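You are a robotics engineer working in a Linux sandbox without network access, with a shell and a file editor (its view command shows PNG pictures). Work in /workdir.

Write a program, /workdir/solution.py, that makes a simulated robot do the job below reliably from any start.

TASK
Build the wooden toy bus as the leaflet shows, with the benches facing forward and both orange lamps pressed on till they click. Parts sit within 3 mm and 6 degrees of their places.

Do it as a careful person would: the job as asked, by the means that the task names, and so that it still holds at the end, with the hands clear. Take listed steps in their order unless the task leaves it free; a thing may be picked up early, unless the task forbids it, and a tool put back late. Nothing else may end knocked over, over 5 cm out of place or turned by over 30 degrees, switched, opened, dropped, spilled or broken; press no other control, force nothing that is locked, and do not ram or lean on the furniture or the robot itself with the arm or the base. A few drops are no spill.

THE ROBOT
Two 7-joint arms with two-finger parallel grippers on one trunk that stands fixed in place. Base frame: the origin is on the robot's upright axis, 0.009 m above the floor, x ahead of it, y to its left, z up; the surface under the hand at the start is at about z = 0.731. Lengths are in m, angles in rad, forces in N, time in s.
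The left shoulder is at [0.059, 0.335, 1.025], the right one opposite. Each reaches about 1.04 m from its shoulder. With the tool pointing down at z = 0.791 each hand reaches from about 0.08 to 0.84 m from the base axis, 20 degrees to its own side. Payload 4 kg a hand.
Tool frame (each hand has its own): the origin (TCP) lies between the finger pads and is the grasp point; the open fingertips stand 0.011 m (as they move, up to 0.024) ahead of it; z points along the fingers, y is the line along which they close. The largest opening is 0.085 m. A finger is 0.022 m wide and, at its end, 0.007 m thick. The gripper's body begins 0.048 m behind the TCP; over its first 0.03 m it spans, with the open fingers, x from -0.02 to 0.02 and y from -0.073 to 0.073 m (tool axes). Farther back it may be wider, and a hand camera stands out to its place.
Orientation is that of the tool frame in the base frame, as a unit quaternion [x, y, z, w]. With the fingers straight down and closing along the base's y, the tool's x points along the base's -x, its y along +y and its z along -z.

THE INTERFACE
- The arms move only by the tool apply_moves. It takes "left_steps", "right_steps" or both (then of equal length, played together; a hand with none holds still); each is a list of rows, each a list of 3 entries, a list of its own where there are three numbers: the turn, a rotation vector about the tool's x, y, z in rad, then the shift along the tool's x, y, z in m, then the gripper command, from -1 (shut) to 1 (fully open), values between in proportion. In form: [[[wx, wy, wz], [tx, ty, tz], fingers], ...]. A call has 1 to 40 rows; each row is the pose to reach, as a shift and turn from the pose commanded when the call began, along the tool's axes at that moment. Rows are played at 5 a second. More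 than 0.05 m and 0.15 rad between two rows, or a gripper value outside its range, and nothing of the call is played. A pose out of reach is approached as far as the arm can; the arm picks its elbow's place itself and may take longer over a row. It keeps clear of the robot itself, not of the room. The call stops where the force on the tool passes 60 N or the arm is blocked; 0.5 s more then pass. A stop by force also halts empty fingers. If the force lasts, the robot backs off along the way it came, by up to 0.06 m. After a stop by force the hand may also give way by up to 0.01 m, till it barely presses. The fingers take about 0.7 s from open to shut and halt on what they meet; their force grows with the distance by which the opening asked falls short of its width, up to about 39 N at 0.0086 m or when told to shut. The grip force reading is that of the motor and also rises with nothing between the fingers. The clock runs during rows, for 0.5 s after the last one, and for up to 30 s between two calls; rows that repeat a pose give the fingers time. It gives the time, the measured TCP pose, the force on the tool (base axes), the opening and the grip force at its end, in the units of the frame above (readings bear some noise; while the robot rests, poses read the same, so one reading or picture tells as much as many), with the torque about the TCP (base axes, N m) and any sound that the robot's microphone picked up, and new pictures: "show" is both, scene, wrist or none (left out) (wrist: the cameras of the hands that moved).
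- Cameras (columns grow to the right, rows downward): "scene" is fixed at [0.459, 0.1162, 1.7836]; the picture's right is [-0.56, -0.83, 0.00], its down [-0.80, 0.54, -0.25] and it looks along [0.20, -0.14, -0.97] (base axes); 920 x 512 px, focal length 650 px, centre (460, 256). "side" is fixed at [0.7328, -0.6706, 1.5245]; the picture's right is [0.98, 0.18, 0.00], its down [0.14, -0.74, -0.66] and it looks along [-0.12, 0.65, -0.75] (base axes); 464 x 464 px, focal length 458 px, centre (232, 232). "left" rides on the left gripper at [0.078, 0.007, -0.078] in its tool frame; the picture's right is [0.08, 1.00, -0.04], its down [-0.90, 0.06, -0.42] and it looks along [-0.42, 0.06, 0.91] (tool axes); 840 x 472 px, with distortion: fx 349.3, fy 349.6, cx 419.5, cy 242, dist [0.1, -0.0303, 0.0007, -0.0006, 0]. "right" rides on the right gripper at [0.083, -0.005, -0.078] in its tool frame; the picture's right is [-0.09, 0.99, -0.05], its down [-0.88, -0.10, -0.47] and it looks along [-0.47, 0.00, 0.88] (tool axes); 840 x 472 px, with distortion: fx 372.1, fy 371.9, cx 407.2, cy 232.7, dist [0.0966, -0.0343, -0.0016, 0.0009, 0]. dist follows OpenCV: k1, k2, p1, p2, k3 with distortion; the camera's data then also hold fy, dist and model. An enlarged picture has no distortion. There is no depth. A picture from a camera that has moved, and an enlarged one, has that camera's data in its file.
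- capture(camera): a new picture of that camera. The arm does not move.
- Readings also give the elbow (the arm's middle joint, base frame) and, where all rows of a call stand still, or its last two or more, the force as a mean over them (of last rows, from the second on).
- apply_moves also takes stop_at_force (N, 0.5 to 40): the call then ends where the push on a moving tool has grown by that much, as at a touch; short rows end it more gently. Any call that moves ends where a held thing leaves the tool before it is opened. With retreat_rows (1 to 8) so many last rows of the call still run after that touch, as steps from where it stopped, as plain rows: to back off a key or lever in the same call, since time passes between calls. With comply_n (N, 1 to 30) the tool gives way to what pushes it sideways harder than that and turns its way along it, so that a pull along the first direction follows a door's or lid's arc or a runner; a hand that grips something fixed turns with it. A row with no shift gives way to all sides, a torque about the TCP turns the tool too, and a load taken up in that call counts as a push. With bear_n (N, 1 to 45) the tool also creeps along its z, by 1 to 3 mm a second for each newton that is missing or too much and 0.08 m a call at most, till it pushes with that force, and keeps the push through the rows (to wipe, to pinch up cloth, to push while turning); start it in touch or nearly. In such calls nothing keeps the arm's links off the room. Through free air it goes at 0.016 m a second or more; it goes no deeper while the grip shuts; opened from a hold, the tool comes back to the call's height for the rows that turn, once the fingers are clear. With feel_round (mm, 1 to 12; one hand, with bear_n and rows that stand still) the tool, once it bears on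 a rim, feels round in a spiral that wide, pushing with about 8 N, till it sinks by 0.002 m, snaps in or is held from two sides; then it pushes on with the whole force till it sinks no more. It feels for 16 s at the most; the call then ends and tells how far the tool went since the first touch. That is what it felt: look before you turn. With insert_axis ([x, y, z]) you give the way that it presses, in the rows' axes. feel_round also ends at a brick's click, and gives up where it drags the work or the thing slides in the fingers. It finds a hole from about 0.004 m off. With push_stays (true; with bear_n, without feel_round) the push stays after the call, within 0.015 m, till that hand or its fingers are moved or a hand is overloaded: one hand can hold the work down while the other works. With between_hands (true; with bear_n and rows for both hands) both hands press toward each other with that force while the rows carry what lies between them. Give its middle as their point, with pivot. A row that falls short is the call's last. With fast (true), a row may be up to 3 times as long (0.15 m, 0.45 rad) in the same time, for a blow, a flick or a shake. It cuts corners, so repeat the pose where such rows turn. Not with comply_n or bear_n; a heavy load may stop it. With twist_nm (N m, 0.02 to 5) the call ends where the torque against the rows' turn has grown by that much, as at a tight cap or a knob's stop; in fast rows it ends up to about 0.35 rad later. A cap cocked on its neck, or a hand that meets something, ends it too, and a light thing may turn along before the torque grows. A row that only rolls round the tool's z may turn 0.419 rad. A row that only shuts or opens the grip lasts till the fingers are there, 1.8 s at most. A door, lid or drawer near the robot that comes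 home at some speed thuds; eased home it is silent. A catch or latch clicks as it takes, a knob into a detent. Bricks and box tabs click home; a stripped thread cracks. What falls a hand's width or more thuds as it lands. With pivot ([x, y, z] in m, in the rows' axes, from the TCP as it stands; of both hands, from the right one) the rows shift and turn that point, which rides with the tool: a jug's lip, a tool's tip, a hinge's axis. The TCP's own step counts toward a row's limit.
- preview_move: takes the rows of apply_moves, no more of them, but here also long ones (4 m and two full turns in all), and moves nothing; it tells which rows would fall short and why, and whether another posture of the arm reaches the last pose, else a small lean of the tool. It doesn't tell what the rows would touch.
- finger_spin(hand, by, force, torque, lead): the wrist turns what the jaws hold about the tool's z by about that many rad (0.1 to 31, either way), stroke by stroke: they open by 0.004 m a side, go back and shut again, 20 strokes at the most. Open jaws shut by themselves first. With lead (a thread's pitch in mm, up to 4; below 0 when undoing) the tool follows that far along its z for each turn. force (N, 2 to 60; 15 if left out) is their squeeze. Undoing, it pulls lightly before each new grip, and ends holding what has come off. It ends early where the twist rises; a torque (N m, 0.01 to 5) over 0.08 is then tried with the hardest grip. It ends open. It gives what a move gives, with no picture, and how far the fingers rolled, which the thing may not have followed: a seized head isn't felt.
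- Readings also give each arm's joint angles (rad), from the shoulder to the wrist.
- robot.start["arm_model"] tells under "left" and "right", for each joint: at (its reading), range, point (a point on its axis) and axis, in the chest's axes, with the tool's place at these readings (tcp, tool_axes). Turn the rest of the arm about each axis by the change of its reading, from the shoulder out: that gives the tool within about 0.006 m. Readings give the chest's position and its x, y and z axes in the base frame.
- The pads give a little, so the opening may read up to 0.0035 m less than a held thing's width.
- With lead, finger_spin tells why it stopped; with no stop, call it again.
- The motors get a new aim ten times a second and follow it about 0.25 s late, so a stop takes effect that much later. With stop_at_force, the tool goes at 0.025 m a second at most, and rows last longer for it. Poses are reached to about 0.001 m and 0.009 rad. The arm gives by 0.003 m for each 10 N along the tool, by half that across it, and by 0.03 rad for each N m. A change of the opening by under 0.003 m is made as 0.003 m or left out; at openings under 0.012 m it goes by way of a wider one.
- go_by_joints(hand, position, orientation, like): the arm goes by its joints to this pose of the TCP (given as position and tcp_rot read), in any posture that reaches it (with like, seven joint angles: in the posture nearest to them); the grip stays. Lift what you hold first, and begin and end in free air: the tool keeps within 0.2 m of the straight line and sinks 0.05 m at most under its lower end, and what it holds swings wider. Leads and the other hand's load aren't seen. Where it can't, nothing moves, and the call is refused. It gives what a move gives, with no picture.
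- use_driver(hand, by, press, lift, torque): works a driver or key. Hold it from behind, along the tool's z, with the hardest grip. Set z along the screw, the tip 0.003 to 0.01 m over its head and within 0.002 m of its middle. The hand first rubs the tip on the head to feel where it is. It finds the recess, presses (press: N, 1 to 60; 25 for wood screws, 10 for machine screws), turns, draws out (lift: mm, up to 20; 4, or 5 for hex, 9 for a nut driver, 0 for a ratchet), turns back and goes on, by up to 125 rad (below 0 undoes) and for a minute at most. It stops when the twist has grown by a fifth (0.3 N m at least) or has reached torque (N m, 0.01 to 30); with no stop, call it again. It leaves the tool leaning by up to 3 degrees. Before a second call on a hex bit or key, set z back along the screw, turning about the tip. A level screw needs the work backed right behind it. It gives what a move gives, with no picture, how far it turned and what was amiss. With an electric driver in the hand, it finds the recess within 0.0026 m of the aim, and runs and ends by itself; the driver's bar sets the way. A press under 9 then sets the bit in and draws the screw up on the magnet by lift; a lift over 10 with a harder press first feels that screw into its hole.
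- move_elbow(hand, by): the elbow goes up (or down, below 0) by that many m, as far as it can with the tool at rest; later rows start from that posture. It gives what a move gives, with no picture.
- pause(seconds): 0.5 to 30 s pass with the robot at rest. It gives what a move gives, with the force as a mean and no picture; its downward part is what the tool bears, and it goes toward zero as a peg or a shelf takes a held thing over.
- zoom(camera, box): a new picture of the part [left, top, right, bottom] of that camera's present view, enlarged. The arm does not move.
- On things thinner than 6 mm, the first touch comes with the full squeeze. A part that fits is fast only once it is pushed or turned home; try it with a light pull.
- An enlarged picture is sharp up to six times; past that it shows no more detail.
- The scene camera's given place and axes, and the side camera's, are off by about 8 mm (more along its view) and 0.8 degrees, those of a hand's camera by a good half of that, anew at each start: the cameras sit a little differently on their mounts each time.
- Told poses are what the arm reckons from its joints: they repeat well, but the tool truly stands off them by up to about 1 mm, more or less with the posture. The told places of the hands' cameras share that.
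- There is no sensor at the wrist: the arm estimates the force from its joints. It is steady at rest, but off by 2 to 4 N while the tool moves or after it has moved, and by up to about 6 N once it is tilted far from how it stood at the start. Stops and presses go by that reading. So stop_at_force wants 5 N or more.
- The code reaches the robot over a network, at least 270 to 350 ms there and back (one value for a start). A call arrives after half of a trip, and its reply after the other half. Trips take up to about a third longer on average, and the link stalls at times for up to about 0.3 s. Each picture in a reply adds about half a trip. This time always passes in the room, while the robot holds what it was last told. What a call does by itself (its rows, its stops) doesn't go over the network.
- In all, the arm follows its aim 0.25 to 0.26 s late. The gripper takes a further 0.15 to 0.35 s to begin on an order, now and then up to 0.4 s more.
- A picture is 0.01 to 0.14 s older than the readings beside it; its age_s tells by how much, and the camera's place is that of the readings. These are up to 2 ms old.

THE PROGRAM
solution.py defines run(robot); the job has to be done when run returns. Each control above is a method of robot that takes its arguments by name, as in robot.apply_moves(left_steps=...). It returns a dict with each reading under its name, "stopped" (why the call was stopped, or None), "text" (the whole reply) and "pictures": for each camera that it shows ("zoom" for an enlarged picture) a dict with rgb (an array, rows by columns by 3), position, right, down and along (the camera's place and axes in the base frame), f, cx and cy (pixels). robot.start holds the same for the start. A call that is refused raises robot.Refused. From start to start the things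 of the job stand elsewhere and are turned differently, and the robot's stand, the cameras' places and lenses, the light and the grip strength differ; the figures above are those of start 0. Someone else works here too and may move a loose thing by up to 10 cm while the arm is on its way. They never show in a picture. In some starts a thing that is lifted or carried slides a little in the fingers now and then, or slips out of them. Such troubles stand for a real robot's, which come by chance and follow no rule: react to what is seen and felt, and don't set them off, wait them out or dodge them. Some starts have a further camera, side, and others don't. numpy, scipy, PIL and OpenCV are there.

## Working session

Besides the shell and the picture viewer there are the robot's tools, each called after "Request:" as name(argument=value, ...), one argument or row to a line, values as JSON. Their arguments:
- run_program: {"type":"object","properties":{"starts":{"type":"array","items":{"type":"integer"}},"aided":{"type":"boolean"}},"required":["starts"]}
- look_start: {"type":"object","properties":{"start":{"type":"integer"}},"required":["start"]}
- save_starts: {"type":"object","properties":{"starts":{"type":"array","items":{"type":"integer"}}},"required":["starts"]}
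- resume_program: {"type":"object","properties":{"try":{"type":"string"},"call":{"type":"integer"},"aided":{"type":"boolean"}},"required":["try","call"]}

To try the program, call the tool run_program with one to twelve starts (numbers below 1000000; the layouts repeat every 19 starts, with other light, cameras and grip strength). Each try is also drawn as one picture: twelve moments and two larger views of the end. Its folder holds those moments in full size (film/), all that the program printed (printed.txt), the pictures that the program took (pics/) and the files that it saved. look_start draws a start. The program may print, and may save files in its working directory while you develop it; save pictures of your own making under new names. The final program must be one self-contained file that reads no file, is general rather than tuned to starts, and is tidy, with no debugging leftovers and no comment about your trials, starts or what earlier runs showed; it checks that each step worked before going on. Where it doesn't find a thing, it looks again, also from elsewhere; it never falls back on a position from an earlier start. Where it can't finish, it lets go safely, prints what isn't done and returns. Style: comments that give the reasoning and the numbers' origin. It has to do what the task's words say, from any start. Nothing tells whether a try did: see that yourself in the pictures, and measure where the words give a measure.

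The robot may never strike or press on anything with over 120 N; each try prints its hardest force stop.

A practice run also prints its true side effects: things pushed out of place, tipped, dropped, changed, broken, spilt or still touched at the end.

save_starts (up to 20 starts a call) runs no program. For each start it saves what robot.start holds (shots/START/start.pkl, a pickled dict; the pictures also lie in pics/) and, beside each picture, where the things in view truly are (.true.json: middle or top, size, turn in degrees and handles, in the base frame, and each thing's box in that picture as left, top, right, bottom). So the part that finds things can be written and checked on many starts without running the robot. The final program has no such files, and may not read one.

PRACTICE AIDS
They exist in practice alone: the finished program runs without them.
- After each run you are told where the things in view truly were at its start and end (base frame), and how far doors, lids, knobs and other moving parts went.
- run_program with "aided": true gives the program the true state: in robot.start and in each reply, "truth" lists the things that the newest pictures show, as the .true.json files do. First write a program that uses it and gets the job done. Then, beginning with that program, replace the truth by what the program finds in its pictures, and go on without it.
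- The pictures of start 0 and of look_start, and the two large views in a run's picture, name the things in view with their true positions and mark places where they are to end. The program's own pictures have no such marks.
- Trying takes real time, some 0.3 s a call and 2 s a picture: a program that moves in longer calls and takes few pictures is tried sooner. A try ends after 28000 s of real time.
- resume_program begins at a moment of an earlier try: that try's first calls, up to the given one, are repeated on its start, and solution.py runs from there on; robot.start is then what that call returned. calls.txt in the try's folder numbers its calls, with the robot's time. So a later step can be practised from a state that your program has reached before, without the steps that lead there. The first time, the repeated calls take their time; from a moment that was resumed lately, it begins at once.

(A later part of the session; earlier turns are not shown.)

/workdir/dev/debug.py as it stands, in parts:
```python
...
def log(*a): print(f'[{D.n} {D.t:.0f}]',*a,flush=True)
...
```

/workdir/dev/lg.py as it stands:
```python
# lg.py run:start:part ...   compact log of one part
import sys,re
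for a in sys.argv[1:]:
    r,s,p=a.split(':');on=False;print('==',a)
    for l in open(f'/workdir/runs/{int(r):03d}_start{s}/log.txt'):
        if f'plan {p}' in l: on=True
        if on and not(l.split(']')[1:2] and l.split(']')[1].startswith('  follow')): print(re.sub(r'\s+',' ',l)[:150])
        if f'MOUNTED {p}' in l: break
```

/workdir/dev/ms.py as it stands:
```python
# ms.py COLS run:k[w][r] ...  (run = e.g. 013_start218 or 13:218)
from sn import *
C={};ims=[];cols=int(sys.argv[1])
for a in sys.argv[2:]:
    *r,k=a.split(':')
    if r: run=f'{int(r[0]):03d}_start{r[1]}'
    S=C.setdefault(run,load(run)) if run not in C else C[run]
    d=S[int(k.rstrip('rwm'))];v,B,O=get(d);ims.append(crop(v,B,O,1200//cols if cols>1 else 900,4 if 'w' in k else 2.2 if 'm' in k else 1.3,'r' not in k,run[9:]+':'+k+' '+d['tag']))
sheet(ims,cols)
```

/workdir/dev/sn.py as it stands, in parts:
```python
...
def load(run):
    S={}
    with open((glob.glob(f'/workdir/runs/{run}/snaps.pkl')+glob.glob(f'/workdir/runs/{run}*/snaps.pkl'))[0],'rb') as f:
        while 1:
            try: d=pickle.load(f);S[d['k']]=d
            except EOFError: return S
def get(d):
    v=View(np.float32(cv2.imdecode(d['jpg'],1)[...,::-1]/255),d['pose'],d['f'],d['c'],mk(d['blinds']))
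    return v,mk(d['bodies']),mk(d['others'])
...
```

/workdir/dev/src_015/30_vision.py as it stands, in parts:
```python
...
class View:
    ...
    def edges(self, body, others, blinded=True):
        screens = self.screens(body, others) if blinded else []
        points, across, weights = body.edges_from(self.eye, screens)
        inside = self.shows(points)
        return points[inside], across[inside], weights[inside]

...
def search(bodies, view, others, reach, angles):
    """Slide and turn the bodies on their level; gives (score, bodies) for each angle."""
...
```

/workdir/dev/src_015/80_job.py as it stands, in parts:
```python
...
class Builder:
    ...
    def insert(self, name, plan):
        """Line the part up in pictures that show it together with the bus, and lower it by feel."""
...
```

Request:
run_program(
  starts=[305,307,309,310,311,314,316,317,318,319,321,322],
)

```text
start 305: the program ran to its end; ended at 1077 s after 463 calls; force stops 0; side effects: none; picture: runs/017_start305/film.png
truly, at the start (base frame, m): toy bus chassis middle [0.633, -0.116, 0.781], turned -98.0 degrees; green toy bench middle [0.568, 0.255, 0.767], turned -114.0 degrees; red toy bench middle [0.496, -0.193, 0.767], turned 179.0 degrees; blue toy bench middle [0.883, 0.259, 0.767], turned 136.0 degrees; yellow toy bench middle [0.743, -0.357, 0.767], turned 94.0 degrees; blue toy bonnet middle [0.483, -0.364, 0.762], turned -60.0 degrees; green back panel middle [0.672, 0.244, 0.801], turned -178.0 degrees; white windscreen frame middle [0.674, 0.204, 0.801], turned -178.0 degrees; orange toy ladder middle [0.675, 0.164, 0.804], turned -178.0 degrees; silver toy grille middle [0.676, 0.124, 0.776], turned -178.0 degrees; red roof sign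 middle [0.678, 0.084, 0.772], turned 2.0 degrees; yellow toy roof middle [0.789, -0.123, 0.756], turned -80.0 degrees; red toy drum middle [0.648, -0.441, 0.761], turned -11.0 degrees; brown toy trunk middle [0.776, 0.041, 0.761], turned -123.0 degrees; toy coffee bale middle [0.587, -0.302, 0.763], turned -128.0 degrees; silver toy churn middle [0.551, -0.559, 0.766], turned 116.0 degrees
truly, at the end (base frame, m): toy bus chassis middle [0.632, -0.122, 0.781], turned -98.0 degrees; green toy bench middle [0.645, -0.025, 0.808], turned -98.0 degrees; red toy bench middle [0.639, -0.063, 0.808], turned -97.0 degrees; blue toy bench middle [0.635, -0.101, 0.808], turned -98.0 degrees; yellow toy bench middle [0.63, -0.138, 0.808], turned -98.0 degrees; blue toy bonnet middle [0.621, -0.207, 0.804], turned -97.0 degrees; green back panel middle [0.648, 0.003, 0.824], turned 172.0 degrees; white windscreen frame middle [0.625, -0.169, 0.824], turned 172.0 degrees; orange toy ladder middle [0.651, 0.02, 0.834], turned 172.0 degrees; silver toy grille middle [0.615, -0.244, 0.799], turned 172.0 degrees; red roof sign middle [0.622, -0.186, 0.879], turned -8.0 degrees; yellow toy roof middle [0.637, -0.083, 0.874], turned -98.0 degrees; red toy drum middle [0.644, -0.024, 0.887], turned -8.0 degrees; brown toy trunk middle [0.639, -0.061, 0.887], turned -98.0 degrees; toy coffee bale middle [0.635, -0.1, 0.889], turned -98.0 degrees; silver toy churn middle [0.629, -0.139, 0.892], turned 109.0 degrees
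[461 1071] MOUNTED sign wall 1472 cpu 142

start 307: the program ran to its end; ended at 976 s after 432 calls; force stops 0; side effects: none; picture: runs/017_start307/film.png
truly, at the start (base frame, m): toy bus chassis middle [0.549, -0.153, 0.77], turned -97.0 degrees; green toy bench middle [0.496, 0.146, 0.756], turned -35.0 degrees; red toy bench middle [0.491, 0.245, 0.756], turned -121.0 degrees; blue toy bench middle [0.448, -0.04, 0.756], turned 132.0 degrees; yellow toy bench middle [0.656, 0.289, 0.756], turned 148.0 degrees; blue toy bonnet middle [0.782, -0.389, 0.751], turned -44.0 degrees; green back panel middle [0.656, 0.184, 0.79], turned 147.0 degrees; white windscreen frame middle [0.635, 0.151, 0.79], turned 147.0 degrees; orange toy ladder middle [0.613, 0.119, 0.792], turned 147.0 degrees; silver toy grille middle [0.592, 0.087, 0.766], turned 147.0 degrees; red roof sign middle [0.571, 0.054, 0.761], turned 147.0 degrees; yellow toy roof middle [0.713, -0.153, 0.746], turned -82.0 degrees; red toy drum middle [0.421, -0.194, 0.75], turned -143.0 degrees; brown toy trunk middle [0.44, -0.373, 0.75], turned 60.0 degrees; toy coffee bale middle [0.428, -0.118, 0.753], turned -19.0 degrees; silver toy churn middle [0.626, -0.582, 0.755], turned 29.0 degrees
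truly, at the end (base frame, m): toy bus chassis middle [0.548, -0.156, 0.77], turned -97.0 degrees; green toy bench middle [0.56, -0.063, 0.796], turned -97.0 degrees; red toy bench middle [0.555, -0.099, 0.796], turned -97.0 degrees; blue toy bench middle [0.551, -0.136, 0.796], turned -97.0 degrees; yellow toy bench middle [0.546, -0.173, 0.796], turned -97.0 degrees; blue toy bonnet middle [0.538, -0.238, 0.792], turned -97.0 degrees; green back panel middle [0.564, -0.035, 0.812], turned 173.0 degrees; white windscreen frame middle [0.542, -0.202, 0.812], turned 172.0 degrees; orange toy ladder middle [0.567, -0.017, 0.821], turned 172.0 degrees; silver toy grille middle [0.533, -0.275, 0.788], turned 173.0 degrees; red roof sign middle [0.54, -0.218, 0.865], turned 172.0 degrees; yellow toy roof middle [0.553, -0.118, 0.86], turned -98.0 degrees; red toy drum middle [0.562, -0.061, 0.872], turned -137.0 degrees; brown toy trunk middle [0.556, -0.098, 0.872], turned 82.0 degrees; toy coffee bale middle [0.551, -0.134, 0.875], turned -98.0 degrees; silver toy churn middle [0.546, -0.173, 0.877], turned 29.0 degrees
[430 969] MOUNTED sign wall 1308 cpu 112

start 309: the program ran to its end; ended at 1011 s after 458 calls; force stops 0; side effects: none; picture: runs/017_start309/film.png
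truly, at the start (base frame, m): toy bus chassis middle [0.551, -0.078, 0.776], turned -103.0 degrees; green toy bench middle [0.531, 0.167, 0.762], turned -75.0 degrees; red toy bench middle [0.478, 0.07, 0.762], turned -36.0 degrees; blue toy bench middle [0.646, -0.364, 0.762], turned 93.0 degrees; yellow toy bench middle [0.782, 0.118, 0.762], turned -136.0 degrees; blue toy bonnet middle [0.608, 0.332, 0.757], turned -85.0 degrees; green back panel middle [0.668, 0.255, 0.796], turned 173.0 degrees; white windscreen frame middle [0.664, 0.216, 0.796], turned 173.0 degrees; orange toy ladder middle [0.659, 0.176, 0.799], turned 173.0 degrees; silver toy grille middle [0.654, 0.137, 0.772], turned 173.0 degrees; red roof sign middle [0.65, 0.097, 0.767], turned 173.0 degrees; yellow toy roof middle [0.7, -0.134, 0.751], turned 89.0 degrees; red toy drum middle [0.523, -0.373, 0.756], turned 176.0 degrees; brown toy trunk middle [0.439, -0.035, 0.756], turned 62.0 degrees; toy coffee bale middle [0.423, -0.166, 0.758], turned 28.0 degrees; silver toy churn middle [0.412, -0.262, 0.761], turned -33.0 degrees
truly, at the end (base frame, m): toy bus chassis middle [0.55, -0.081, 0.776], turned -103.0 degrees; green toy bench middle [0.572, 0.013, 0.803], turned -103.0 degrees; red toy bench middle [0.563, -0.024, 0.803], turned -103.0 degrees; blue toy bench middle [0.555, -0.061, 0.803], turned -103.0 degrees; yellow toy bench middle [0.546, -0.098, 0.803], turned -103.0 degrees; blue toy bonnet middle [0.531, -0.164, 0.799], turned -103.0 degrees; green back panel middle [0.579, 0.04, 0.819], turned 167.0 degrees; white windscreen frame middle [0.54, -0.127, 0.819], turned 167.0 degrees; orange toy ladder middle [0.584, 0.058, 0.828], turned 167.0 degrees; silver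 toy grille middle [0.522, -0.201, 0.794], turned 167.0 degrees; red roof sign middle [0.536, -0.144, 0.873], turned -13.0 degrees; yellow toy roof middle [0.56, -0.044, 0.869], turned -103.0 degrees; red toy drum middle [0.574, 0.014, 0.881], turned 162.0 degrees; brown toy trunk middle [0.565, -0.022, 0.881], turned 77.0 degrees; toy coffee bale middle [0.556, -0.059, 0.883], turned 77.0 degrees; silver toy churn middle [0.547, -0.098, 0.886], turned -33.0 degrees
Looking again: the left lamp is not where it was.
[457 1004] MOUNTED sign wall 1405 cpu 165

start 310: the program ran to its end; ended at 1173 s after 505 calls; force stops 0; side effects: none; picture: runs/017_start310/film.png
truly, at the start (base frame, m): toy bus chassis middle [0.562, -0.171, 0.777], turned -105.0 degrees; green toy bench middle [0.883, 0.038, 0.763], turned -68.0 degrees; red toy bench middle [0.569, 0.313, 0.763], turned -20.0 degrees; blue toy bench middle [0.522, 0.114, 0.763], turned -40.0 degrees; yellow toy bench middle [0.522, 0.014, 0.763], turned 170.0 degrees; blue toy bonnet middle [0.561, -0.392, 0.758], turned 156.0 degrees; green back panel middle [0.694, 0.205, 0.797], turned 173.0 degrees; white windscreen frame middle [0.69, 0.166, 0.797], turned 173.0 degrees; orange toy ladder middle [0.685, 0.128, 0.8], turned 173.0 degrees; silver toy grille middle [0.68, 0.089, 0.773], turned 173.0 degrees; red roof sign middle [0.676, 0.05, 0.769], turned 173.0 degrees; yellow toy roof middle [0.703, -0.275, 0.753], turned -127.0 degrees; red toy drum middle [0.47, -0.175, 0.758], turned -6.0 degrees; brown toy trunk middle [0.374, -0.393, 0.758], turned -2.0 degrees; toy coffee bale middle [0.416, -0.289, 0.76], turned -118.0 degrees; silver toy churn middle [0.462,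 -0.378, 0.763], turned -40.0 degrees
truly, at the end (base frame, m): toy bus chassis middle [0.56, -0.176, 0.777], turned -105.0 degrees; green toy bench middle [0.585, -0.084, 0.804], turned -105.0 degrees; red toy bench middle [0.576, -0.12, 0.804], turned -105.0 degrees; blue toy bench middle [0.566, -0.156, 0.804], turned -105.0 degrees; yellow toy bench middle [0.556, -0.192, 0.804], turned -105.0 degrees; blue toy bonnet middle [0.539, -0.256, 0.8], turned 75.0 degrees; green back panel middle [0.592, -0.057, 0.82], turned 165.0 degrees; white windscreen frame middle [0.549, -0.221, 0.82], turned 165.0 degrees; orange toy ladder middle [0.597, -0.04, 0.829], turned 165.0 degrees; silver toy grille middle [0.53, -0.293, 0.795], turned 165.0 degrees; red roof sign middle [0.545, -0.237, 0.873], turned 165.0 degrees; yellow toy roof middle [0.571, -0.139, 0.869], turned -105.0 degrees; red toy drum middle [0.585, -0.082, 0.881], turned -1.0 degrees; brown toy trunk middle [0.576, -0.118, 0.881], turned 76.0 degrees; toy coffee bale middle [0.566, -0.154, 0.883], turned -105.0 degrees; silver toy churn middle [0.557, -0.192, 0.886], turned -37.0 degrees
Looking again: the left arm was stopped (stopped in row 8 (left hand): the held thing left the tool; the comma
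Looking again: the left lamp is not where it was.
Looking again: the right arm was stopped (stopped in row 7 (right hand): the held thing left the tool; the com
[503 1167] MOUNTED sign wall 1580 cpu 171

start 311: the program ran to its end; ended at 1056 s after 441 calls; force stops 0; side effects: none; picture: runs/017_start311/film.png
truly, at the start (base frame, m): toy bus chassis middle [0.596, -0.074, 0.787], turned -87.0 degrees; green toy bench middle [0.537, 0.148, 0.772], turned -33.0 degrees; red toy bench middle [0.473, 0.28, 0.772], turned -4.0 degrees; blue toy bench middle [0.523, -0.273, 0.772], turned 99.0 degrees; yellow toy bench middle [0.778, 0.184, 0.772], turned 96.0 degrees; blue toy bonnet middle [0.595, 0.381, 0.767], turned 40.0 degrees; green back panel middle [0.668, 0.312, 0.809], turned 170.0 degrees; white windscreen frame middle [0.66, 0.271, 0.809], turned 170.0 degrees; orange toy ladder middle [0.653, 0.23, 0.812], turned 170.0 degrees; silver toy grille middle [0.645, 0.188, 0.783], turned 170.0 degrees; red roof sign middle [0.638, 0.147, 0.778], turned 170.0 degrees; yellow toy roof middle [0.759, -0.166, 0.761], turned -90.0 degrees; red toy drum middle [0.655, -0.252, 0.766], turned 114.0 degrees; brown toy trunk middle [0.669, -0.425, 0.766], turned 23.0 degrees; toy coffee bale middle [0.676, -0.524, 0.769], turned 146.0 degrees; silver toy churn middle [0.516, -0.082, 0.772], turned 33.0 degrees
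truly, at the end (base frame, m): toy bus chassis middle [0.596, -0.08, 0.787], turned -87.0 degrees; green toy bench middle [0.59, 0.022, 0.816], turned -87.0 degrees; red toy bench middle [0.592, -0.018, 0.816], turned -87.0 degrees; blue toy bench middle [0.595, -0.058, 0.816], turned -87.0 degrees; yellow toy bench middle [0.597, -0.098, 0.816], turned -86.0 degrees; blue toy bonnet middle [0.601, -0.169, 0.811], turned 93.0 degrees; green back panel middle [0.589, 0.052, 0.833], turned -177.0 degrees; white windscreen frame middle [0.599, -0.13, 0.833], turned -177.0 degrees; orange toy ladder middle [0.588, 0.071, 0.843], turned -176.0 degrees; silver toy grille middle [0.603, -0.209, 0.807], turned -177.0 degrees; red roof sign middle [0.6, -0.148, 0.89], turned 3.0 degrees; yellow toy roof middle [0.594, -0.039, 0.885], turned -87.0 degrees; red toy drum middle [0.591, 0.023, 0.898], turned 114.0 degrees; brown toy trunk middle [0.593, -0.016, 0.898], turned 93.0 degrees; toy coffee bale middle [0.596, -0.056, 0.901], turned 93.0 degrees; silver toy churn middle [0.597, -0.098, 0.904], turned 80.0 degrees
Looking again: things have shifted since the move was planned.
[437 1049] MOUNTED sign wall 1491 cpu 175

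start 314: the program ran to its end; ended at 959 s after 417 calls; force stops 0; side effects: none; picture: runs/017_start314/film.png
truly, at the start (base frame, m): toy bus chassis middle [0.557, 0.037, 0.77], turned -85.0 degrees; green toy bench middle [0.448, 0.048, 0.756], turned 135.0 degrees; red toy bench middle [0.411, 0.248, 0.756], turned -2.0 degrees; blue toy bench middle [0.497, 0.288, 0.756], turned -154.0 degrees; yellow toy bench middle [0.454, 0.553, 0.756], turned -91.0 degrees; blue toy bonnet middle [0.582, -0.317, 0.751], turned -102.0 degrees; green back panel middle [0.638, 0.444, 0.79], turned 170.0 degrees; white windscreen frame middle [0.631, 0.405, 0.79], turned 170.0 degrees; orange toy ladder middle [0.624, 0.366, 0.793], turned 170.0 degrees; silver toy grille middle [0.617, 0.328, 0.766], turned 170.0 degrees; red roof sign middle [0.611, 0.289, 0.762], turned 170.0 degrees; yellow toy roof middle [0.73, 0.09, 0.746], turned -98.0 degrees; red toy drum middle [0.435, -0.042, 0.75], turned -157.0 degrees; brown toy trunk middle [0.49, -0.286, 0.75], turned -44.0 degrees; toy coffee bale middle [0.593, -0.248, 0.753], turned 120.0 degrees; silver toy churn middle [0.687, -0.197, 0.755], turned 176.0 degrees
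truly, at the end (base frame, m): toy bus chassis middle [0.557, 0.04, 0.77], turned -85.0 degrees; green toy bench middle [0.549, 0.136, 0.797], turned -85.0 degrees; red toy bench middle [0.551, 0.098, 0.797], turned -85.0 degrees; blue toy bench middle [0.555, 0.061, 0.797], turned -85.0 degrees; yellow toy bench middle [0.558, 0.023, 0.797], turned -85.0 degrees; blue toy bonnet middle [0.564, -0.045, 0.793], turned -85.0 degrees; green back panel middle [0.546, 0.164, 0.813], turned -175.0 degrees; white windscreen frame middle [0.561, -0.007, 0.813], turned -175.0 degrees; orange toy ladder middle [0.546, 0.182, 0.822], turned -174.0 degrees; silver toy grille middle [0.567, -0.082, 0.788], turned -175.0 degrees; red roof sign middle [0.563, -0.024, 0.873], turned -174.0 degrees; yellow toy roof middle [0.554, 0.079, 0.862], turned -85.0 degrees; red toy drum middle [0.55, 0.138, 0.875], turned -152.0 degrees; brown toy trunk middle [0.553, 0.1, 0.875], turned -85.0 degrees; toy coffee bale middle [0.556, 0.063, 0.877], turned 95.0 degrees; silver toy churn middle [0.559, 0.024, 0.88], turned 168.0 degrees
[415 951] MOUNTED sign wall 1346 cpu 132

start 316: the program ran to its end; ended at 938 s after 426 calls; force stops 0; side effects: none; picture: runs/017_start316/film.png
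truly, at the start (base frame, m): toy bus chassis middle [0.579, -0.167, 0.774], turned -104.0 degrees; green toy bench middle [0.751, 0.295, 0.759], turned 166.0 degrees; red toy bench middle [0.805, -0.011, 0.759], turned -175.0 degrees; blue toy bench middle [0.541, -0.52, 0.759], turned 30.0 degrees; yellow toy bench middle [0.478, -0.15, 0.759], turned -52.0 degrees; blue toy bonnet middle [0.676, 0.32, 0.755], turned 27.0 degrees; green back panel middle [0.66, 0.22, 0.795], turned 168.0 degrees; white windscreen frame middle [0.652, 0.18, 0.795], turned 168.0 degrees; orange toy ladder middle [0.644, 0.14, 0.798], turned 168.0 degrees; silver toy grille middle [0.635, 0.1, 0.77], turned 168.0 degrees; red roof sign middle [0.627, 0.06, 0.765], turned 168.0 degrees; yellow toy roof middle [0.736, -0.19, 0.749], turned -96.0 degrees; red toy drum middle [0.417, -0.277, 0.754], turned -122.0 degrees; brown toy trunk middle [0.699, -0.36, 0.754], turned -79.0 degrees; toy coffee bale middle [0.637, -0.412, 0.756], turned 147.0 degrees; silver toy churn middle [0.477, -0.443, 0.759], turned 176.0 degrees
truly, at the end (base frame, m): toy bus chassis middle [0.579, -0.169, 0.774], turned -104.0 degrees; green toy bench middle [0.603, -0.073, 0.802], turned -104.0 degrees; red toy bench middle [0.594, -0.11, 0.802], turned -104.0 degrees; blue toy bench middle [0.584, -0.148, 0.802], turned -104.0 degrees; yellow toy bench middle [0.575, -0.185, 0.802], turned -104.0 degrees; blue toy bonnet middle [0.558, -0.253, 0.797], turned -104.0 degrees; green back panel middle [0.61, -0.044, 0.818], turned 166.0 degrees; white windscreen frame middle [0.567, -0.216, 0.818], turned 166.0 degrees; orange toy ladder middle [0.615, -0.027, 0.828], turned 166.0 degrees; silver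 toy grille middle [0.549, -0.291, 0.793], turned 166.0 degrees; red roof sign middle [0.563, -0.232, 0.874], turned 166.0 degrees; yellow toy roof middle [0.589, -0.13, 0.869], turned -104.0 degrees; red toy drum middle [0.603, -0.07, 0.881], turned -128.0 degrees; brown toy trunk middle [0.594, -0.108, 0.881], turned -104.0 degrees; toy coffee bale middle [0.585, -0.146, 0.884], turned 76.0 degrees; silver toy churn middle [0.575, -0.185, 0.887], turned 170.0 degrees
Looking again: the yellow bench is not where it was.
[425 933] MOUNTED sign wall 1283 cpu 125

start 317: the program ran to its end; ended at 1013 s after 440 calls; force stops 0; side effects: none; picture: runs/017_start317/film.png
truly, at the start (base frame, m): toy bus chassis middle [0.589, 0.085, 0.77], turned -81.0 degrees; green toy bench middle [0.742, 0.353, 0.756], turned -30.0 degrees; red toy bench middle [0.408, 0.493, 0.756], turned 141.0 degrees; blue toy bench middle [0.651, 0.564, 0.756], turned -43.0 degrees; yellow toy bench middle [0.496, 0.109, 0.756], turned 12.0 degrees; blue toy bonnet middle [0.647, -0.099, 0.751], turned -84.0 degrees; green back panel middle [0.542, 0.522, 0.791], turned -179.0 degrees; white windscreen frame middle [0.542, 0.481, 0.791], turned 2.0 degrees; orange toy ladder middle [0.543, 0.44, 0.794], turned -179.0 degrees; silver toy grille middle [0.544, 0.4, 0.766], turned -179.0 degrees; red roof sign middle [0.545, 0.359, 0.761], turned -179.0 degrees; yellow toy roof middle [0.729, 0.135, 0.745], turned -75.0 degrees; red toy drum middle [0.795, -0.067, 0.75], turned -119.0 degrees; brown toy trunk middle [0.513, -0.093, 0.75], turned -85.0 degrees; toy coffee bale middle [0.723, -0.157, 0.752], turned -64.0 degrees; silver toy churn middle [0.648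, -0.2, 0.755], turned -131.0 degrees
truly, at the end (base frame, m): toy bus chassis middle [0.59, 0.078, 0.77], turned -81.0 degrees; green toy bench middle [0.576, 0.177, 0.798], turned -81.0 degrees; red toy bench middle [0.581, 0.138, 0.798], turned -81.0 degrees; blue toy bench middle [0.587, 0.1, 0.798], turned -81.0 degrees; yellow toy bench middle [0.592, 0.061, 0.798], turned -81.0 degrees; blue toy bonnet middle [0.603, -0.008, 0.793], turned -81.0 degrees; green back panel middle [0.571, 0.206, 0.814], turned -172.0 degrees; white windscreen frame middle [0.597, 0.03, 0.814], turned 8.0 degrees; orange toy ladder middle [0.569, 0.224, 0.824], turned -171.0 degrees; silver toy grille middle [0.609, -0.046, 0.789], turned -171.0 degrees; red roof sign middle [0.599, 0.013, 0.876], turned -173.0 degrees; yellow toy roof middle [0.584, 0.118, 0.865], turned -82.0 degrees; red toy drum middle [0.575, 0.179, 0.878], turned -106.0 degrees; brown toy trunk middle [0.581, 0.14, 0.878], turned -82.0 degrees; toy coffee bale middle [0.586, 0.101, 0.881], turned -82.0 degrees; silver toy churn middle [0.592, 0.061, 0.883], turned -136.0 degrees
Looking again: things have shifted since the move was planned.
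[439 1007] MOUNTED sign wall 1455 cpu 149

start 318: the program ran to its end; ended at 1187 s after 500 calls; force stops 0; side effects: none; picture: runs/017_start318/film.png
truly, at the start (base frame, m): toy bus chassis middle [0.594, 0.127, 0.771], turned -83.0 degrees; green toy bench middle [0.757, 0.302, 0.756], turned -85.0 degrees; red toy bench middle [0.458, 0.585, 0.756], turned -60.0 degrees; blue toy bench middle [0.462, 0.068, 0.756], turned -142.0 degrees; yellow toy bench middle [0.696, 0.581, 0.756], turned -147.0 degrees; blue toy bonnet middle [0.486, -0.23, 0.752], turned 92.0 degrees; green back panel middle [0.523, 0.481, 0.791], turned -152.0 degrees; white windscreen frame middle [0.542, 0.446, 0.791], turned -152.0 degrees; orange toy ladder middle [0.561, 0.411, 0.794], turned -152.0 degrees; silver toy grille middle [0.579, 0.375, 0.766], turned -152.0 degrees; red roof sign middle [0.598, 0.34, 0.762], turned -152.0 degrees; yellow toy roof middle [0.736, 0.147, 0.746], turned -78.0 degrees; red toy drum middle [0.553, -0.079, 0.751], turned -177.0 degrees; brown toy trunk middle [0.52, 0.011, 0.751], turned 87.0 degrees; toy coffee bale middle [0.467, -0.091, 0.753], turned 155.0 degrees; silver toy churn middle [0.696, -0.104, 0.756], turned -140.0 degrees
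truly, at the end (base frame, m): toy bus chassis middle [0.593, 0.136, 0.771], turned -83.0 degrees; green toy bench middle [0.582, 0.233, 0.798], turned -83.0 degrees; red toy bench middle [0.586, 0.195, 0.798], turned -84.0 degrees; blue toy bench middle [0.59, 0.157, 0.798], turned -83.0 degrees; yellow toy bench middle [0.595, 0.119, 0.798], turned -83.0 degrees; blue toy bonnet middle [0.603, 0.051, 0.794], turned 97.0 degrees; green back panel middle [0.579, 0.261, 0.814], turned -174.0 degrees; white windscreen frame middle [0.598, 0.089, 0.814], turned -173.0 degrees; orange toy ladder middle [0.578, 0.279, 0.824], turned -174.0 degrees; silver toy grille middle [0.607, 0.014, 0.789], turned -174.0 degrees; red roof sign middle [0.6, 0.072, 0.869], turned -174.0 degrees; yellow toy roof middle [0.589, 0.175, 0.864], turned -84.0 degrees; red toy drum middle [0.582, 0.234, 0.876], turned -179.0 degrees; brown toy trunk middle [0.586, 0.197, 0.876], turned 96.0 degrees; toy coffee bale middle [0.591, 0.159, 0.879], turned 96.0 degrees; silver toy churn middle [0.595, 0.119, 0.882], turned -148.0 degrees
Looking again: the yellow bench is not where it was.
[497 1182] MOUNTED sign wall 1586 cpu 158

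start 319: the program ran to its end; ended at 971 s after 406 calls; force stops 0; side effects: none; picture: runs/017_start319/film.png
truly, at the start (base frame, m): toy bus chassis middle [0.569, -0.092, 0.785], turned -89.0 degrees; green toy bench middle [0.47, -0.376, 0.77], turned 35.0 degrees; red toy bench middle [0.457, 0.035, 0.77], turned -33.0 degrees; blue toy bench middle [0.587, 0.196, 0.77], turned 158.0 degrees; yellow toy bench middle [0.612, 0.368, 0.77], turned -107.0 degrees; blue toy bonnet middle [0.475, 0.288, 0.765], turned 31.0 degrees; green back panel middle [0.711, 0.262, 0.806], turned -174.0 degrees; white windscreen frame middle [0.715, 0.221, 0.806], turned -174.0 degrees; orange toy ladder middle [0.72, 0.18, 0.809], turned -174.0 degrees; silver toy grille middle [0.724, 0.139, 0.78], turned -174.0 degrees; red roof sign middle [0.729, 0.099, 0.776], turned -174.0 degrees; yellow toy roof middle [0.726, -0.144, 0.759], turned -70.0 degrees; red toy drum middle [0.585, -0.265, 0.764], turned 166.0 degrees; brown toy trunk middle [0.436, -0.162, 0.764], turned 167.0 degrees; toy coffee bale middle [0.781, -0.441, 0.767], turned -65.0 degrees; silver toy churn middle [0.694, -0.335, 0.769], turned -50.0 degrees
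truly, at the end (base frame, m): toy bus chassis middle [0.569, -0.095, 0.785], turned -89.0 degrees; green toy bench middle [0.567, 0.005, 0.813], turned -89.0 degrees; red toy bench middle [0.568, -0.034, 0.813], turned -89.0 degrees; blue toy bench middle [0.569, -0.073, 0.813], turned -89.0 degrees; yellow toy bench middle [0.57, -0.112, 0.813], turned -89.0 degrees; blue toy bonnet middle [0.571, -0.183, 0.808], turned -89.0 degrees; green back panel middle [0.567, 0.034, 0.829], turned -179.0 degrees; white windscreen frame middle [0.57, -0.144, 0.829], turned -179.0 degrees; orange toy ladder middle [0.567, 0.053, 0.839], turned -179.0 degrees; silver toy grille middle [0.572, -0.222, 0.804], turned -179.0 degrees; red roof sign middle [0.571, -0.161, 0.885], turned -179.0 degrees; yellow toy roof middle [0.569, -0.054, 0.88], turned -89.0 degrees; red toy drum middle [0.568, 0.007, 0.893], turned 171.0 degrees; brown toy trunk middle [0.568, -0.032, 0.893], turned 91.0 degrees; toy coffee bale middle [0.569, -0.071, 0.896], turned 91.0 degrees; silver toy churn middle [0.57, -0.112, 0.898], turned -58.0 degrees
[404 960] MOUNTED sign wall 1280 cpu 114

start 321: the program ran to its end; ended at 1256 s after 499 calls; force stops 0; side effects: none; picture: runs/017_start321/film.png
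truly, at the start (base frame, m): toy bus chassis middle [0.581, 0.058, 0.776], turned -96.0 degrees; green toy bench middle [0.794, 0.38, 0.762], turned -174.0 degrees; red toy bench middle [0.604, 0.524, 0.762], turned -150.0 degrees; blue toy bench middle [0.822, -0.157, 0.762], turned -74.0 degrees; yellow toy bench middle [0.789, 0.263, 0.762], turned 0.0 degrees; blue toy bonnet middle [0.723, -0.117, 0.758], turned -43.0 degrees; green back panel middle [0.653, 0.421, 0.797], turned -179.0 degrees; white windscreen frame middle [0.653, 0.382, 0.797], turned -179.0 degrees; orange toy ladder middle [0.653, 0.342, 0.8], turned -179.0 degrees; silver toy grille middle [0.654, 0.302, 0.772], turned -179.0 degrees; red roof sign middle [0.654, 0.263, 0.768], turned -179.0 degrees; yellow toy roof middle [0.726, 0.064, 0.752], turned -91.0 degrees; red toy drum middle [0.544, 0.276, 0.757], turned 3.0 degrees; brown toy trunk middle [0.715, -0.263, 0.757], turned 27.0 degrees; toy coffee bale middle [0.557, -0.166, 0.759], turned 100.0 degrees; silver toy churn middle [0.471, 0.05, 0.762], turned -71.0 degrees
truly, at the end (base frame, m): toy bus chassis middle [0.58, 0.047, 0.776], turned -96.0 degrees; green toy bench middle [0.589, 0.143, 0.804], turned -96.0 degrees; red toy bench middle [0.585, 0.106, 0.804], turned -95.0 degrees; blue toy bench middle [0.581, 0.068, 0.804], turned -96.0 degrees; yellow toy bench middle [0.578, 0.03, 0.804], turned -96.0 degrees; blue toy bonnet middle [0.571, -0.037, 0.799], turned -96.0 degrees; green back panel middle [0.592, 0.171, 0.819], turned 174.0 degrees; white windscreen frame middle [0.575, 0.0, 0.819], turned 174.0 degrees; orange toy ladder middle [0.594, 0.189, 0.829], turned 174.0 degrees; silver toy grille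 middle [0.567, -0.075, 0.795], turned 174.0 degrees; red roof sign middle [0.572, -0.017, 0.874], turned 174.0 degrees; yellow toy roof middle [0.583, 0.085, 0.869], turned -96.0 degrees; red toy drum middle [0.589, 0.145, 0.881], turned 6.0 degrees; brown toy trunk middle [0.585, 0.107, 0.881], turned 84.0 degrees; toy coffee bale middle [0.581, 0.07, 0.884], turned 84.0 degrees; silver toy churn middle [0.578, 0.03, 0.886], turned -50.0 degrees
Looking again: the ladder does not sit in its place.
Looking again: the ladder is not where it was.
[498 1245] MOUNTED sign wall 1750 cpu 206

start 322: the program ran to its end; ended at 1015 s after 339 calls; force stops 0; side effects: none; picture: runs/017_start322/film.png
truly, at the start (base frame, m): toy bus chassis middle [0.59, -0.034, 0.779], turned -101.0 degrees; green toy bench middle [0.452, -0.069, 0.765], turned -16.0 degrees; red toy bench middle [0.767, 0.441, 0.765], turned 155.0 degrees; blue toy bench middle [0.581, -0.294, 0.765], turned -5.0 degrees; yellow toy bench middle [0.681, 0.48, 0.765], turned 149.0 degrees; blue toy bonnet middle [0.648, 0.309, 0.761], turned -17.0 degrees; green back panel middle [0.778, 0.266, 0.799], turned 163.0 degrees; white windscreen frame middle [0.766, 0.229, 0.799], turned 163.0 degrees; orange toy ladder middle [0.755, 0.192, 0.802], turned 163.0 degrees; silver toy grille middle [0.743, 0.155, 0.775], turned 163.0 degrees; red roof sign middle [0.732, 0.118, 0.771], turned 163.0 degrees; yellow toy roof middle [0.715, -0.113, 0.755], turned 83.0 degrees; red toy drum middle [0.812, -0.254, 0.76], turned 35.0 degrees; brown toy trunk middle [0.414, -0.32, 0.76], turned 140.0 degrees; toy coffee bale middle [0.453, -0.174, 0.762], turned -94.0 degrees; silver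 toy churn middle [0.493, -0.44, 0.765], turned 64.0 degrees
truly, at the end (base frame, m): toy bus chassis middle [0.588, -0.042, 0.779], turned -101.0 degrees; green toy bench middle [0.607, 0.051, 0.806], turned -101.0 degrees; red toy bench middle [0.6, 0.015, 0.806], turned -101.0 degrees; blue toy bench middle [0.593, -0.022, 0.806], turned -101.0 degrees; yellow toy bench middle [0.585, -0.058, 0.806], turned -101.0 degrees; blue toy bonnet middle [0.648, 0.309, 0.761], turned -17.0 degrees; green back panel middle [0.778, 0.266, 0.799], turned 163.0 degrees; white windscreen frame middle [0.766, 0.229, 0.799], turned 163.0 degrees; orange toy ladder middle [0.755, 0.192, 0.802], turned 163.0 degrees; silver toy grille middle [0.743, 0.155, 0.775], turned 163.0 degrees; red roof sign middle [0.732, 0.118, 0.771], turned 163.0 degrees; yellow toy roof middle [0.715, -0.113, 0.755], turned 83.0 degrees; red toy drum middle [0.812, -0.254, 0.76], turned 35.0 degrees; brown toy trunk middle [0.414, -0.32, 0.76], turned 140.0 degrees; toy coffee bale middle [0.453, -0.174, 0.762], turned -94.0 degrees; silver toy churn middle [0.493, -0.44, 0.765], turned 64.0 degrees
Looking again: the grille is not where it was.
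Looking again: the grille is not where it was.
Looking again: the grille is not where it was.
Looking again: the grille is not where it was.
Looking again: the grille is not where it was.
Looking again: the grille is not where it was.
Looking again: the grille is not where it was.
Looking again: the grille is not where it was.
Looking again: the grille is not where it was.
Stopped, as the grille could not be mounted. Not mounted: grille, bonnet, back panel, windscreen, roof, drum, 
[178 487] MOUNTED right lamp wall 683 cpu 70
```

```bash
cd /workdir; python3 dev/lg.py 17:322:grille | head -16; python3 dev/lg.py 17:321:ladder; grep -B4 shifted runs/017_start31[17]/log.txt | sed -E 's/\s+/ /g; s/.*log.txt//' | cut -c1-130
```

```text
== 17:322:grille
[178 487] plan grille left 1.1 w43 o59 lean 8/8 1s 
[183 502] confirm 0.96/0.96 #55 
[183 502] plan grille left 0.8 w43 o59 lean 0/0 0s 
[185 508] near [ 0. 0. 0. 0.2 -0.2 0. ] 0.00 #56 
Looking again: the grille is not where it was. 
[192 516] find roof 1.00 1s [ 714.8 -114.3 754.1] #59 
[192 516] survey done 14s 
[198 531] EXAMINE grille True askew [743. 154.4 774.2] 0.86 [743.5 154.5 774.8] [ 0. -0. -1.] 41s true #60 #61 #62 
[198 531] plan grille left 0.9 w43 o59 lean 8/7 0s 
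[202 567] confirm 0.94/0.94 #63 
[202 567] plan grille left 0.8 w43 o59 lean 0/0 1s 
[204 570] near [-0. 0. -0. 0.8 1.5 -0.1] 0.00 #64 
Looking again: the grille is not where it was. 
[211 578] find roof 1.01 1s [ 714.9 -114.3 753.8] #67 
[211 578] survey done 15s 
== 17:321:ladder
[395 1005] plan ladder left 0.8 w8 o24 lean 1/0 2s 
[400 1019] confirm 0.87/0.87 #134 
[400 1019] plan ladder left 0.6 w8 o24 lean 1/0 0s 
[402 1024] near [ 0.1 -0. 0.1 7.3 -7.4 -3. ] 0.83 #135 
[403 1028] guarded True [-0.5 0. 0. 1.6 -1.1 -2.9] [1.3, -0.5, 1.9] 
[405 1032] picked width 7.6 7.5 
[408 1035] grip [ -1. 0.4 -0.4 0.8 -97.4 2. ] 0.86 #136 
[410 1038] grip [ 0.1 0. 0. 0.3 3.4 -0.7] 0.78 #138 
[411 1041] guarded True [-0.2 -0. -0.3 4.2 -1.7 1.3] [0.9, -0.8, 0.3] 
[412 1042] guarded True [-0.1 -0.1 0.1 4.1 -3.7 1.3] [0.8, -0.8, 0.4] 
[413 1046] > apply_moves {'stop_at_force': 8} stopped in row 13 (left hand): the force on the tool changed by as much as was asked; the commanded pose
[413 1046] guarded False [-0.5 -0.1 82.3 4.2 -1.7 1.3] [2.0, -1.3, 1.5] 
[414 1048] bear 8 True [-0.1 -0.3 -0.2 -0.3 -6. -0. ] [1.3, -1.1, 8.1] 
[418 1054] seated False [ 0. 0.1 -0.1 -1.9 1.1 -1.3] LOST #141 
[420 1056] seated False [ -6.4 0.7 -0. -18. -101.4 0.5] 0.63/0.16 #143 
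Looking again: the ladder does not sit in its place. 
[427 1064] find ladder 0.13 3s [590.9 190.8 828.6] #146 
[427 1064] survey done 15s 
[427 1064] plan ladder left 1.5 w47 o63 lean 6/0 2s 
[431 1079] confirm LOST #147 
[431 1079] find ladder 0.51 3s [472.5 159.4 743.8] #148 
Looking again: the ladder is not where it was. 
[437 1088] find ladder 0.32 2s [472.5 159.4 743.8] #151 
[437 1088] survey done 14s 
[437 1088] plan ladder right 2.7 w32 o48 lean 0/0 RELAY 1s 
[441 1108] confirm 0.99/0.99 #152 
[441 1108] plan ladder right 2.7 w32 o48 lean 0/0 RELAY 1s 
[443 1112] near [-0. -0. 0.2 0.5 -0.8 -0.2] 0.97 #153 
[444 1116] guarded True [-0.2 -0.3 -0.8 3.1 2.3 -4.5] [1.5, 0.9, -0.2] 
[446 1121] picked width 32.1 32.1 
[449 1132] grip [ -0.3 0.3 -0.5 -0.7 -11.6 1.8] 0.92 #154 
[451 1137] guarded True [ 0.3 0.3 0.7 -6.7 3.6 0.2] [0.9, 1.3, 1.3] 
[453 1142] plan ladder left 5.0 w32 o48 lean 30/59 0s 
[458 1156] confirm 0.98/0.98 #155 
[458 1156] plan ladder left 4.7 w32 o48 lean 30/59 0s 
[460 1159] near [ 0.5 0.1 -0.4 0. 0.8 0.1] 0.95 #156 
[461 1163] guarded True [ 0.2 -0.1 -0.4 1.9 4.1 2.1] [1.9, -1.6, 0.3] 
[463 1168] picked width 32.1 32.1 
[467 1176] grip [-0.1 0.1 0.1 -0.3 0.5 0.7] 0.84 #157 
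[469 1179] grip [-0.2 0.4 0.1 0.4 2. 2.7] 0.82 #159 
[470 1181] guarded True [ 0.2 0.1 -0.2 -0.6 -0.1 2.7] [0.1, -0.4, 0.2] 
[471 1182] guarded True [ 0.2 -0.1 0.2 1.2 -2.1 2.1] [0.1, -0.4, 0.2] 
[472 1188] > apply_moves {'stop_at_force': 8} stopped in row 25 (left hand): the force on the tool changed by as much as was asked; the commanded pose
[472 1188] guarded False [ 0.3 -1. 45. -1.9 -1.2 3.4] [-1.9, -0.7, 2.0] 
[473 1191] bear 8 True [ -0.1 0.3 -0.9 -21.8 -4.3 -6.6] [-0.6, -0.9, 7.9] 
[477 1198] seated True [-0.1 -0.2 -0. -4.9 -3.4 4. ] 0.63/0.63 #162 
[477 1198] MOUNTED ladder wall 1699 cpu 202 
-[391 904] guarded True [-0.3 -0.1 -0.4 2.3 -1.3 -3.7] [-2.0, -2.0, 3.2]
-[393 910] picked width 7.9 8.0
-[396 915] grip [ 4.5 0.2 -3.3 -1.3 138.3 2.5] 0.87 #137
-[396 915] follow roof [ 0.2 0.2 -0.3 -0.7 -0.3 0.2] 0.89 #138
:Looking again: things have shifted since the move was planned.
--
-[302 723] grip [-0.2 0. -0.2 -0.5 3.7 -0.3] 0.79 #98
-[302 723] follow roof [ 0.6 0.8 0.4 -0.4 -0.3 -1.9] 0.91 #99
-[304 726] grip [ -3.9 0.2 -2.5 0.9 -124.9 0.3] 0.83 #100
-[304 726] follow roof [-0.2 0.2 -0.1 2.1 0.1 0.3] 0.77 #101
:Looking again: things have shifted since the move was planned.
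```

```bash
cd /workdir && python3 dev/ms.py 3 17:322:56wr 17:321:136 138 141m 143m 162m; cat > /tmp/t.py <<'EOF'
import sys;sys.path.insert(0,'/workdir/dev')
from sn import *
S=load('017_start322');v,B,O=get(S[56]);print(v.eye,[(o.name,len(v.edges(B[0],[o])[0])) for o in O][:4]);print(O[1].pose,O[1].scale)
EOF
python3 /tmp/t.py; ls runs/017_start321/film; grep -E "^\[41[4-9]|^\[42" runs/017_start321/log.txt | cut -c1-200; grep -E "^ *41[3-7]" runs/017_start321/calls.txt | cut -c1-200
```

```text
[0.76 0.24 0.92] [('chassis', 183), ('leaflet', 183), ('rack', 150), ('back panel', 183)]
[[ 1.   -0.03  0.01  0.87]
 [ 0.03  1.   -0.   -0.01]
 [-0.01  0.    1.    0.74]
 [ 0.    0.    0.    1.  ]] 0.9874037466092473
00_0s.png
01_33s.png
02_98s.png
03_142s.png
04_226s.png
05_290s.png
06_407s.png
07_508s.png
08_704s.png
09_881s.png
10_1163s.png
11_1256s.png
[42 148]   guarded True [-0.   0.2 -0.1 -0.2  0.  -2.3] [0.6, -1.7, 1.5]
[414 1048]   bear 8 True [-0.1 -0.3 -0.2 -0.3 -6.  -0. ] [1.3, -1.1, 8.1]
[418 1054]  follow roof [ 0.  -0.3 -0.1 -0.   0.8 -3.3] 0.82 #140
[418 1054]  seated False [ 0.   0.1 -0.1 -1.9  1.1 -1.3] LOST #141
[420 1056]  follow roof [-0.   0.1 -0.1  0.5  1.1 -0. ] 0.91 #142
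[420 1056]  seated False [  -6.4    0.7   -0.   -18.  -101.4    0.5] 0.63/0.16 #143
[427 1064]  follow chassis [ 0.7 -0.4  0.1  3.4  4.3  4.5] 0.83 #144
[427 1064]  follow rack [ 2.   0.6 -0.2 -0.6 -0.8  3.3] 0.78 #145
[427 1064] find ladder 0.13 3s [590.9 190.8 828.6] #146
[427 1064] survey done 15s
[427 1064] plan ladder left 1.5 w47 o63 lean 6/0  2s
413 1046.0 s apply_moves
414 1048.4 s apply_moves
415 1050.7 s apply_moves
416 1052.2 s apply_moves
417 1054.0 s apply_moves
```

View /tmp/o.png

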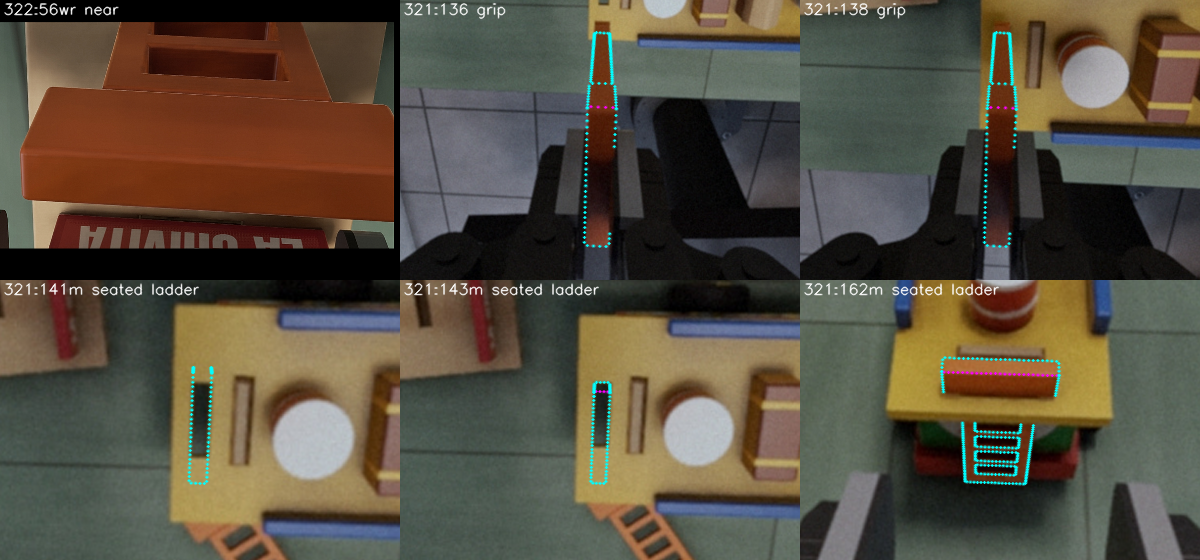

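```bash
cd /workdir && cat > dev/st.py <<'EOF'
# st.py RUN.. : slides, stops and weak scores
import sys,re,glob,numpy as np
for r in sys.argv[1:]:
  for f in sorted(glob.glob(f'/workdir/runs/{int(r):03d}_start*/log.txt')):
    out=[];cur=[]
    for l in open(f):
        m=re.search(r' grip \[(.*?)\] (\S+) (#\d+)',l)
        if m:
            v=np.array(m[1].split(),float)
            if abs(v[:3]).max()>1.5 or abs(v[3:]).max()>30 or float(m[2])<.6: cur.append(f'grip({v[0]:.0f},{v[2]:.0f},{v[4]:.0f}|{m[2][1:]}{m[3]})')
        m=re.search(r'guarded False \[(.*?)\]',l)
        if m: cur.append(f'stop{float(m[1].split()[2]):.0f}')
        m=re.search(r'(confirm|near .*\]|seated .*\]|follow .*\]) (\d\.\d+)\S* (#\d+)',l)
        if m and float(m[2])<.58: cur.append(m[1].split()[0]+m[2][1:]+m[3])
        m=re.search(r'MOUNTED (.*) wall',l)
        if m:
            if cur: out.append(m[1]+': '+' '.join(cur))
            cur=[]
    print(re.search(r'start(\d+)',f)[1],' | '.join(out))
EOF
python3 dev/st.py 13 17
```

```text
209 left lamp: seated.55#44 | right lamp: follow.48#54 grip(0,0,1|.56#55) | churn: seated.53#141 | sign: grip(-2,6,16|.83#156) seated.56#159
211 left lamp: seated.46#48 | right lamp: seated.53#56 | drum: seated.54#107 | churn: grip(1,2,5|.69#128)
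213 yellow bench: grip(-2,-0,-17|.87#36) stop11 | left lamp: seated.48#49 | grille: seated.56#69 | bonnet: grip(-1,1,-37|.89#72) | roof: seated.55#103 | trunk: grip(-2,2,20|.75#119) | bale: grip(1,-3,36|.78#125) | churn: seated.30#138 | ladder: grip(-1,3,-8|.88#148) | sign: near.16#156
217 left lamp: seated.42#41 | grille: grip(-2,4,7|.84#56) | drum: grip(2,2,12|.90#103) seated.45#108 | ladder: stop92
218 left lamp: seated.46#41 | grille: grip(-0,2,-7|.74#56) grip(-2,3,23|.82#58) | drum: grip(-1,4,8|.85#100) | bale: grip(-0,-7,2|.80#115) | ladder: follow.53#129 confirm.45#130 near.46#131 follow.52#133 follow.46#134 confirm.44#135 near.38#136 stop5 follow.56#142 grip(-1,8,6|.89#143) | sign: follow.36#149 confirm.45#150 near.49#151 grip(-4,-1,-10|.84#154)
225 green bench: grip(-2,14,-14|.88#4) | right lamp: seated.51#59 | grille: near.57#62 grip(-2,7,7|.81#63) | drum: seated.54#109 | trunk: grip(-2,3,39|.81#114) | bale: seated.56#125
305 left lamp: seated.43#44 | right lamp: seated.35#55 | churn: seated.38#132
307 left lamp: grip(-0,2,7|.92#39) | right lamp: seated.48#55 | bonnet: grip(-1,2,-47|.90#67) | drum: seated.55#106 | trunk: seated.55#114 | bale: seated.56#122 | ladder: grip(-1,4,8|.92#134)
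309 green bench: follow.57#1 | left lamp: follow.38#39 seated.57#52 | right lamp: seated.42#64
310 left lamp: grip(-1,-2,6|.91#45) seated.50#61 | right lamp: grip(-2,0,5|.93#67) seated.41#72 | back panel: stop10 | churn: seated.48#156
311 blue bench: seated.50#25 | left lamp: seated.36#41 | right lamp: grip(2,-1,20|.78#44) seated.41#49 | bonnet: grip(-1,2,1|.80#63) | roof: follow.56#90 seated.55#92 | trunk: seated.55#108 | bale: seated.49#116 | churn: seated.50#124 | sign: grip(4,-3,138|.87#137) stop21
314 left lamp: seated.39#41 | right lamp: seated.43#52 | trunk: grip(-2,3,22|.78#108) | ladder: follow.51#128 | sign: grip(-2,6,7|.81#142)
316 green bench: grip(-0,4,-7|.85#4) | red bench: grip(1,5,-12|.80#12) | yellow bench: near.02#27 | left lamp: seated.34#50 | right lamp: seated.51#58 | bonnet: grip(-2,2,-23|.84#70) | back panel: stop8 | roof: grip(1,2,8|.82#96) seated.49#100 | drum: seated.47#108 | churn: seated.54#132 | sign: follow.43#142
317 left lamp: grip(-3,2,8|.82#36) seated.42#44 | right lamp: seated.52#52 | back panel: stop8 | drum: grip(-4,-2,-125|.83#100) stop10 stop6 stop10 stop9 | trunk: seated.50#115 | churn: seated.55#131 | ladder: follow.53#132 | sign: grip(-2,5,15|.85#146) seated.46#149
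318 yellow bench: near.03#27 | left lamp: grip(-2,3,-2|.87#51) seated.38#59 | right lamp: seated.51#70 | grille: grip(2,-0,46|.90#74) | churn: seated.55#146 | ladder: follow.42#147
319 left lamp: seated.37#41 | right lamp: seated.45#49 | back panel: seated.49#74 | roof: seated.55#90 | drum: seated.56#98 | trunk: grip(-2,1,16|.78#103)
321 green bench: grip(0,4,37|.88#6) | left lamp: seated.51#46 | right lamp: seated.37#57 | grille: grip(-0,2,10|.90#63) | roof: follow.55#96 follow.50#98 | bale: grip(-0,-5,-12|.76#119) | churn: seated.52#132 | ladder: grip(-1,-0,-97|.86#136) stop82 stop45
322 left lamp: seated.42#45 | right lamp: seated.37#53
```

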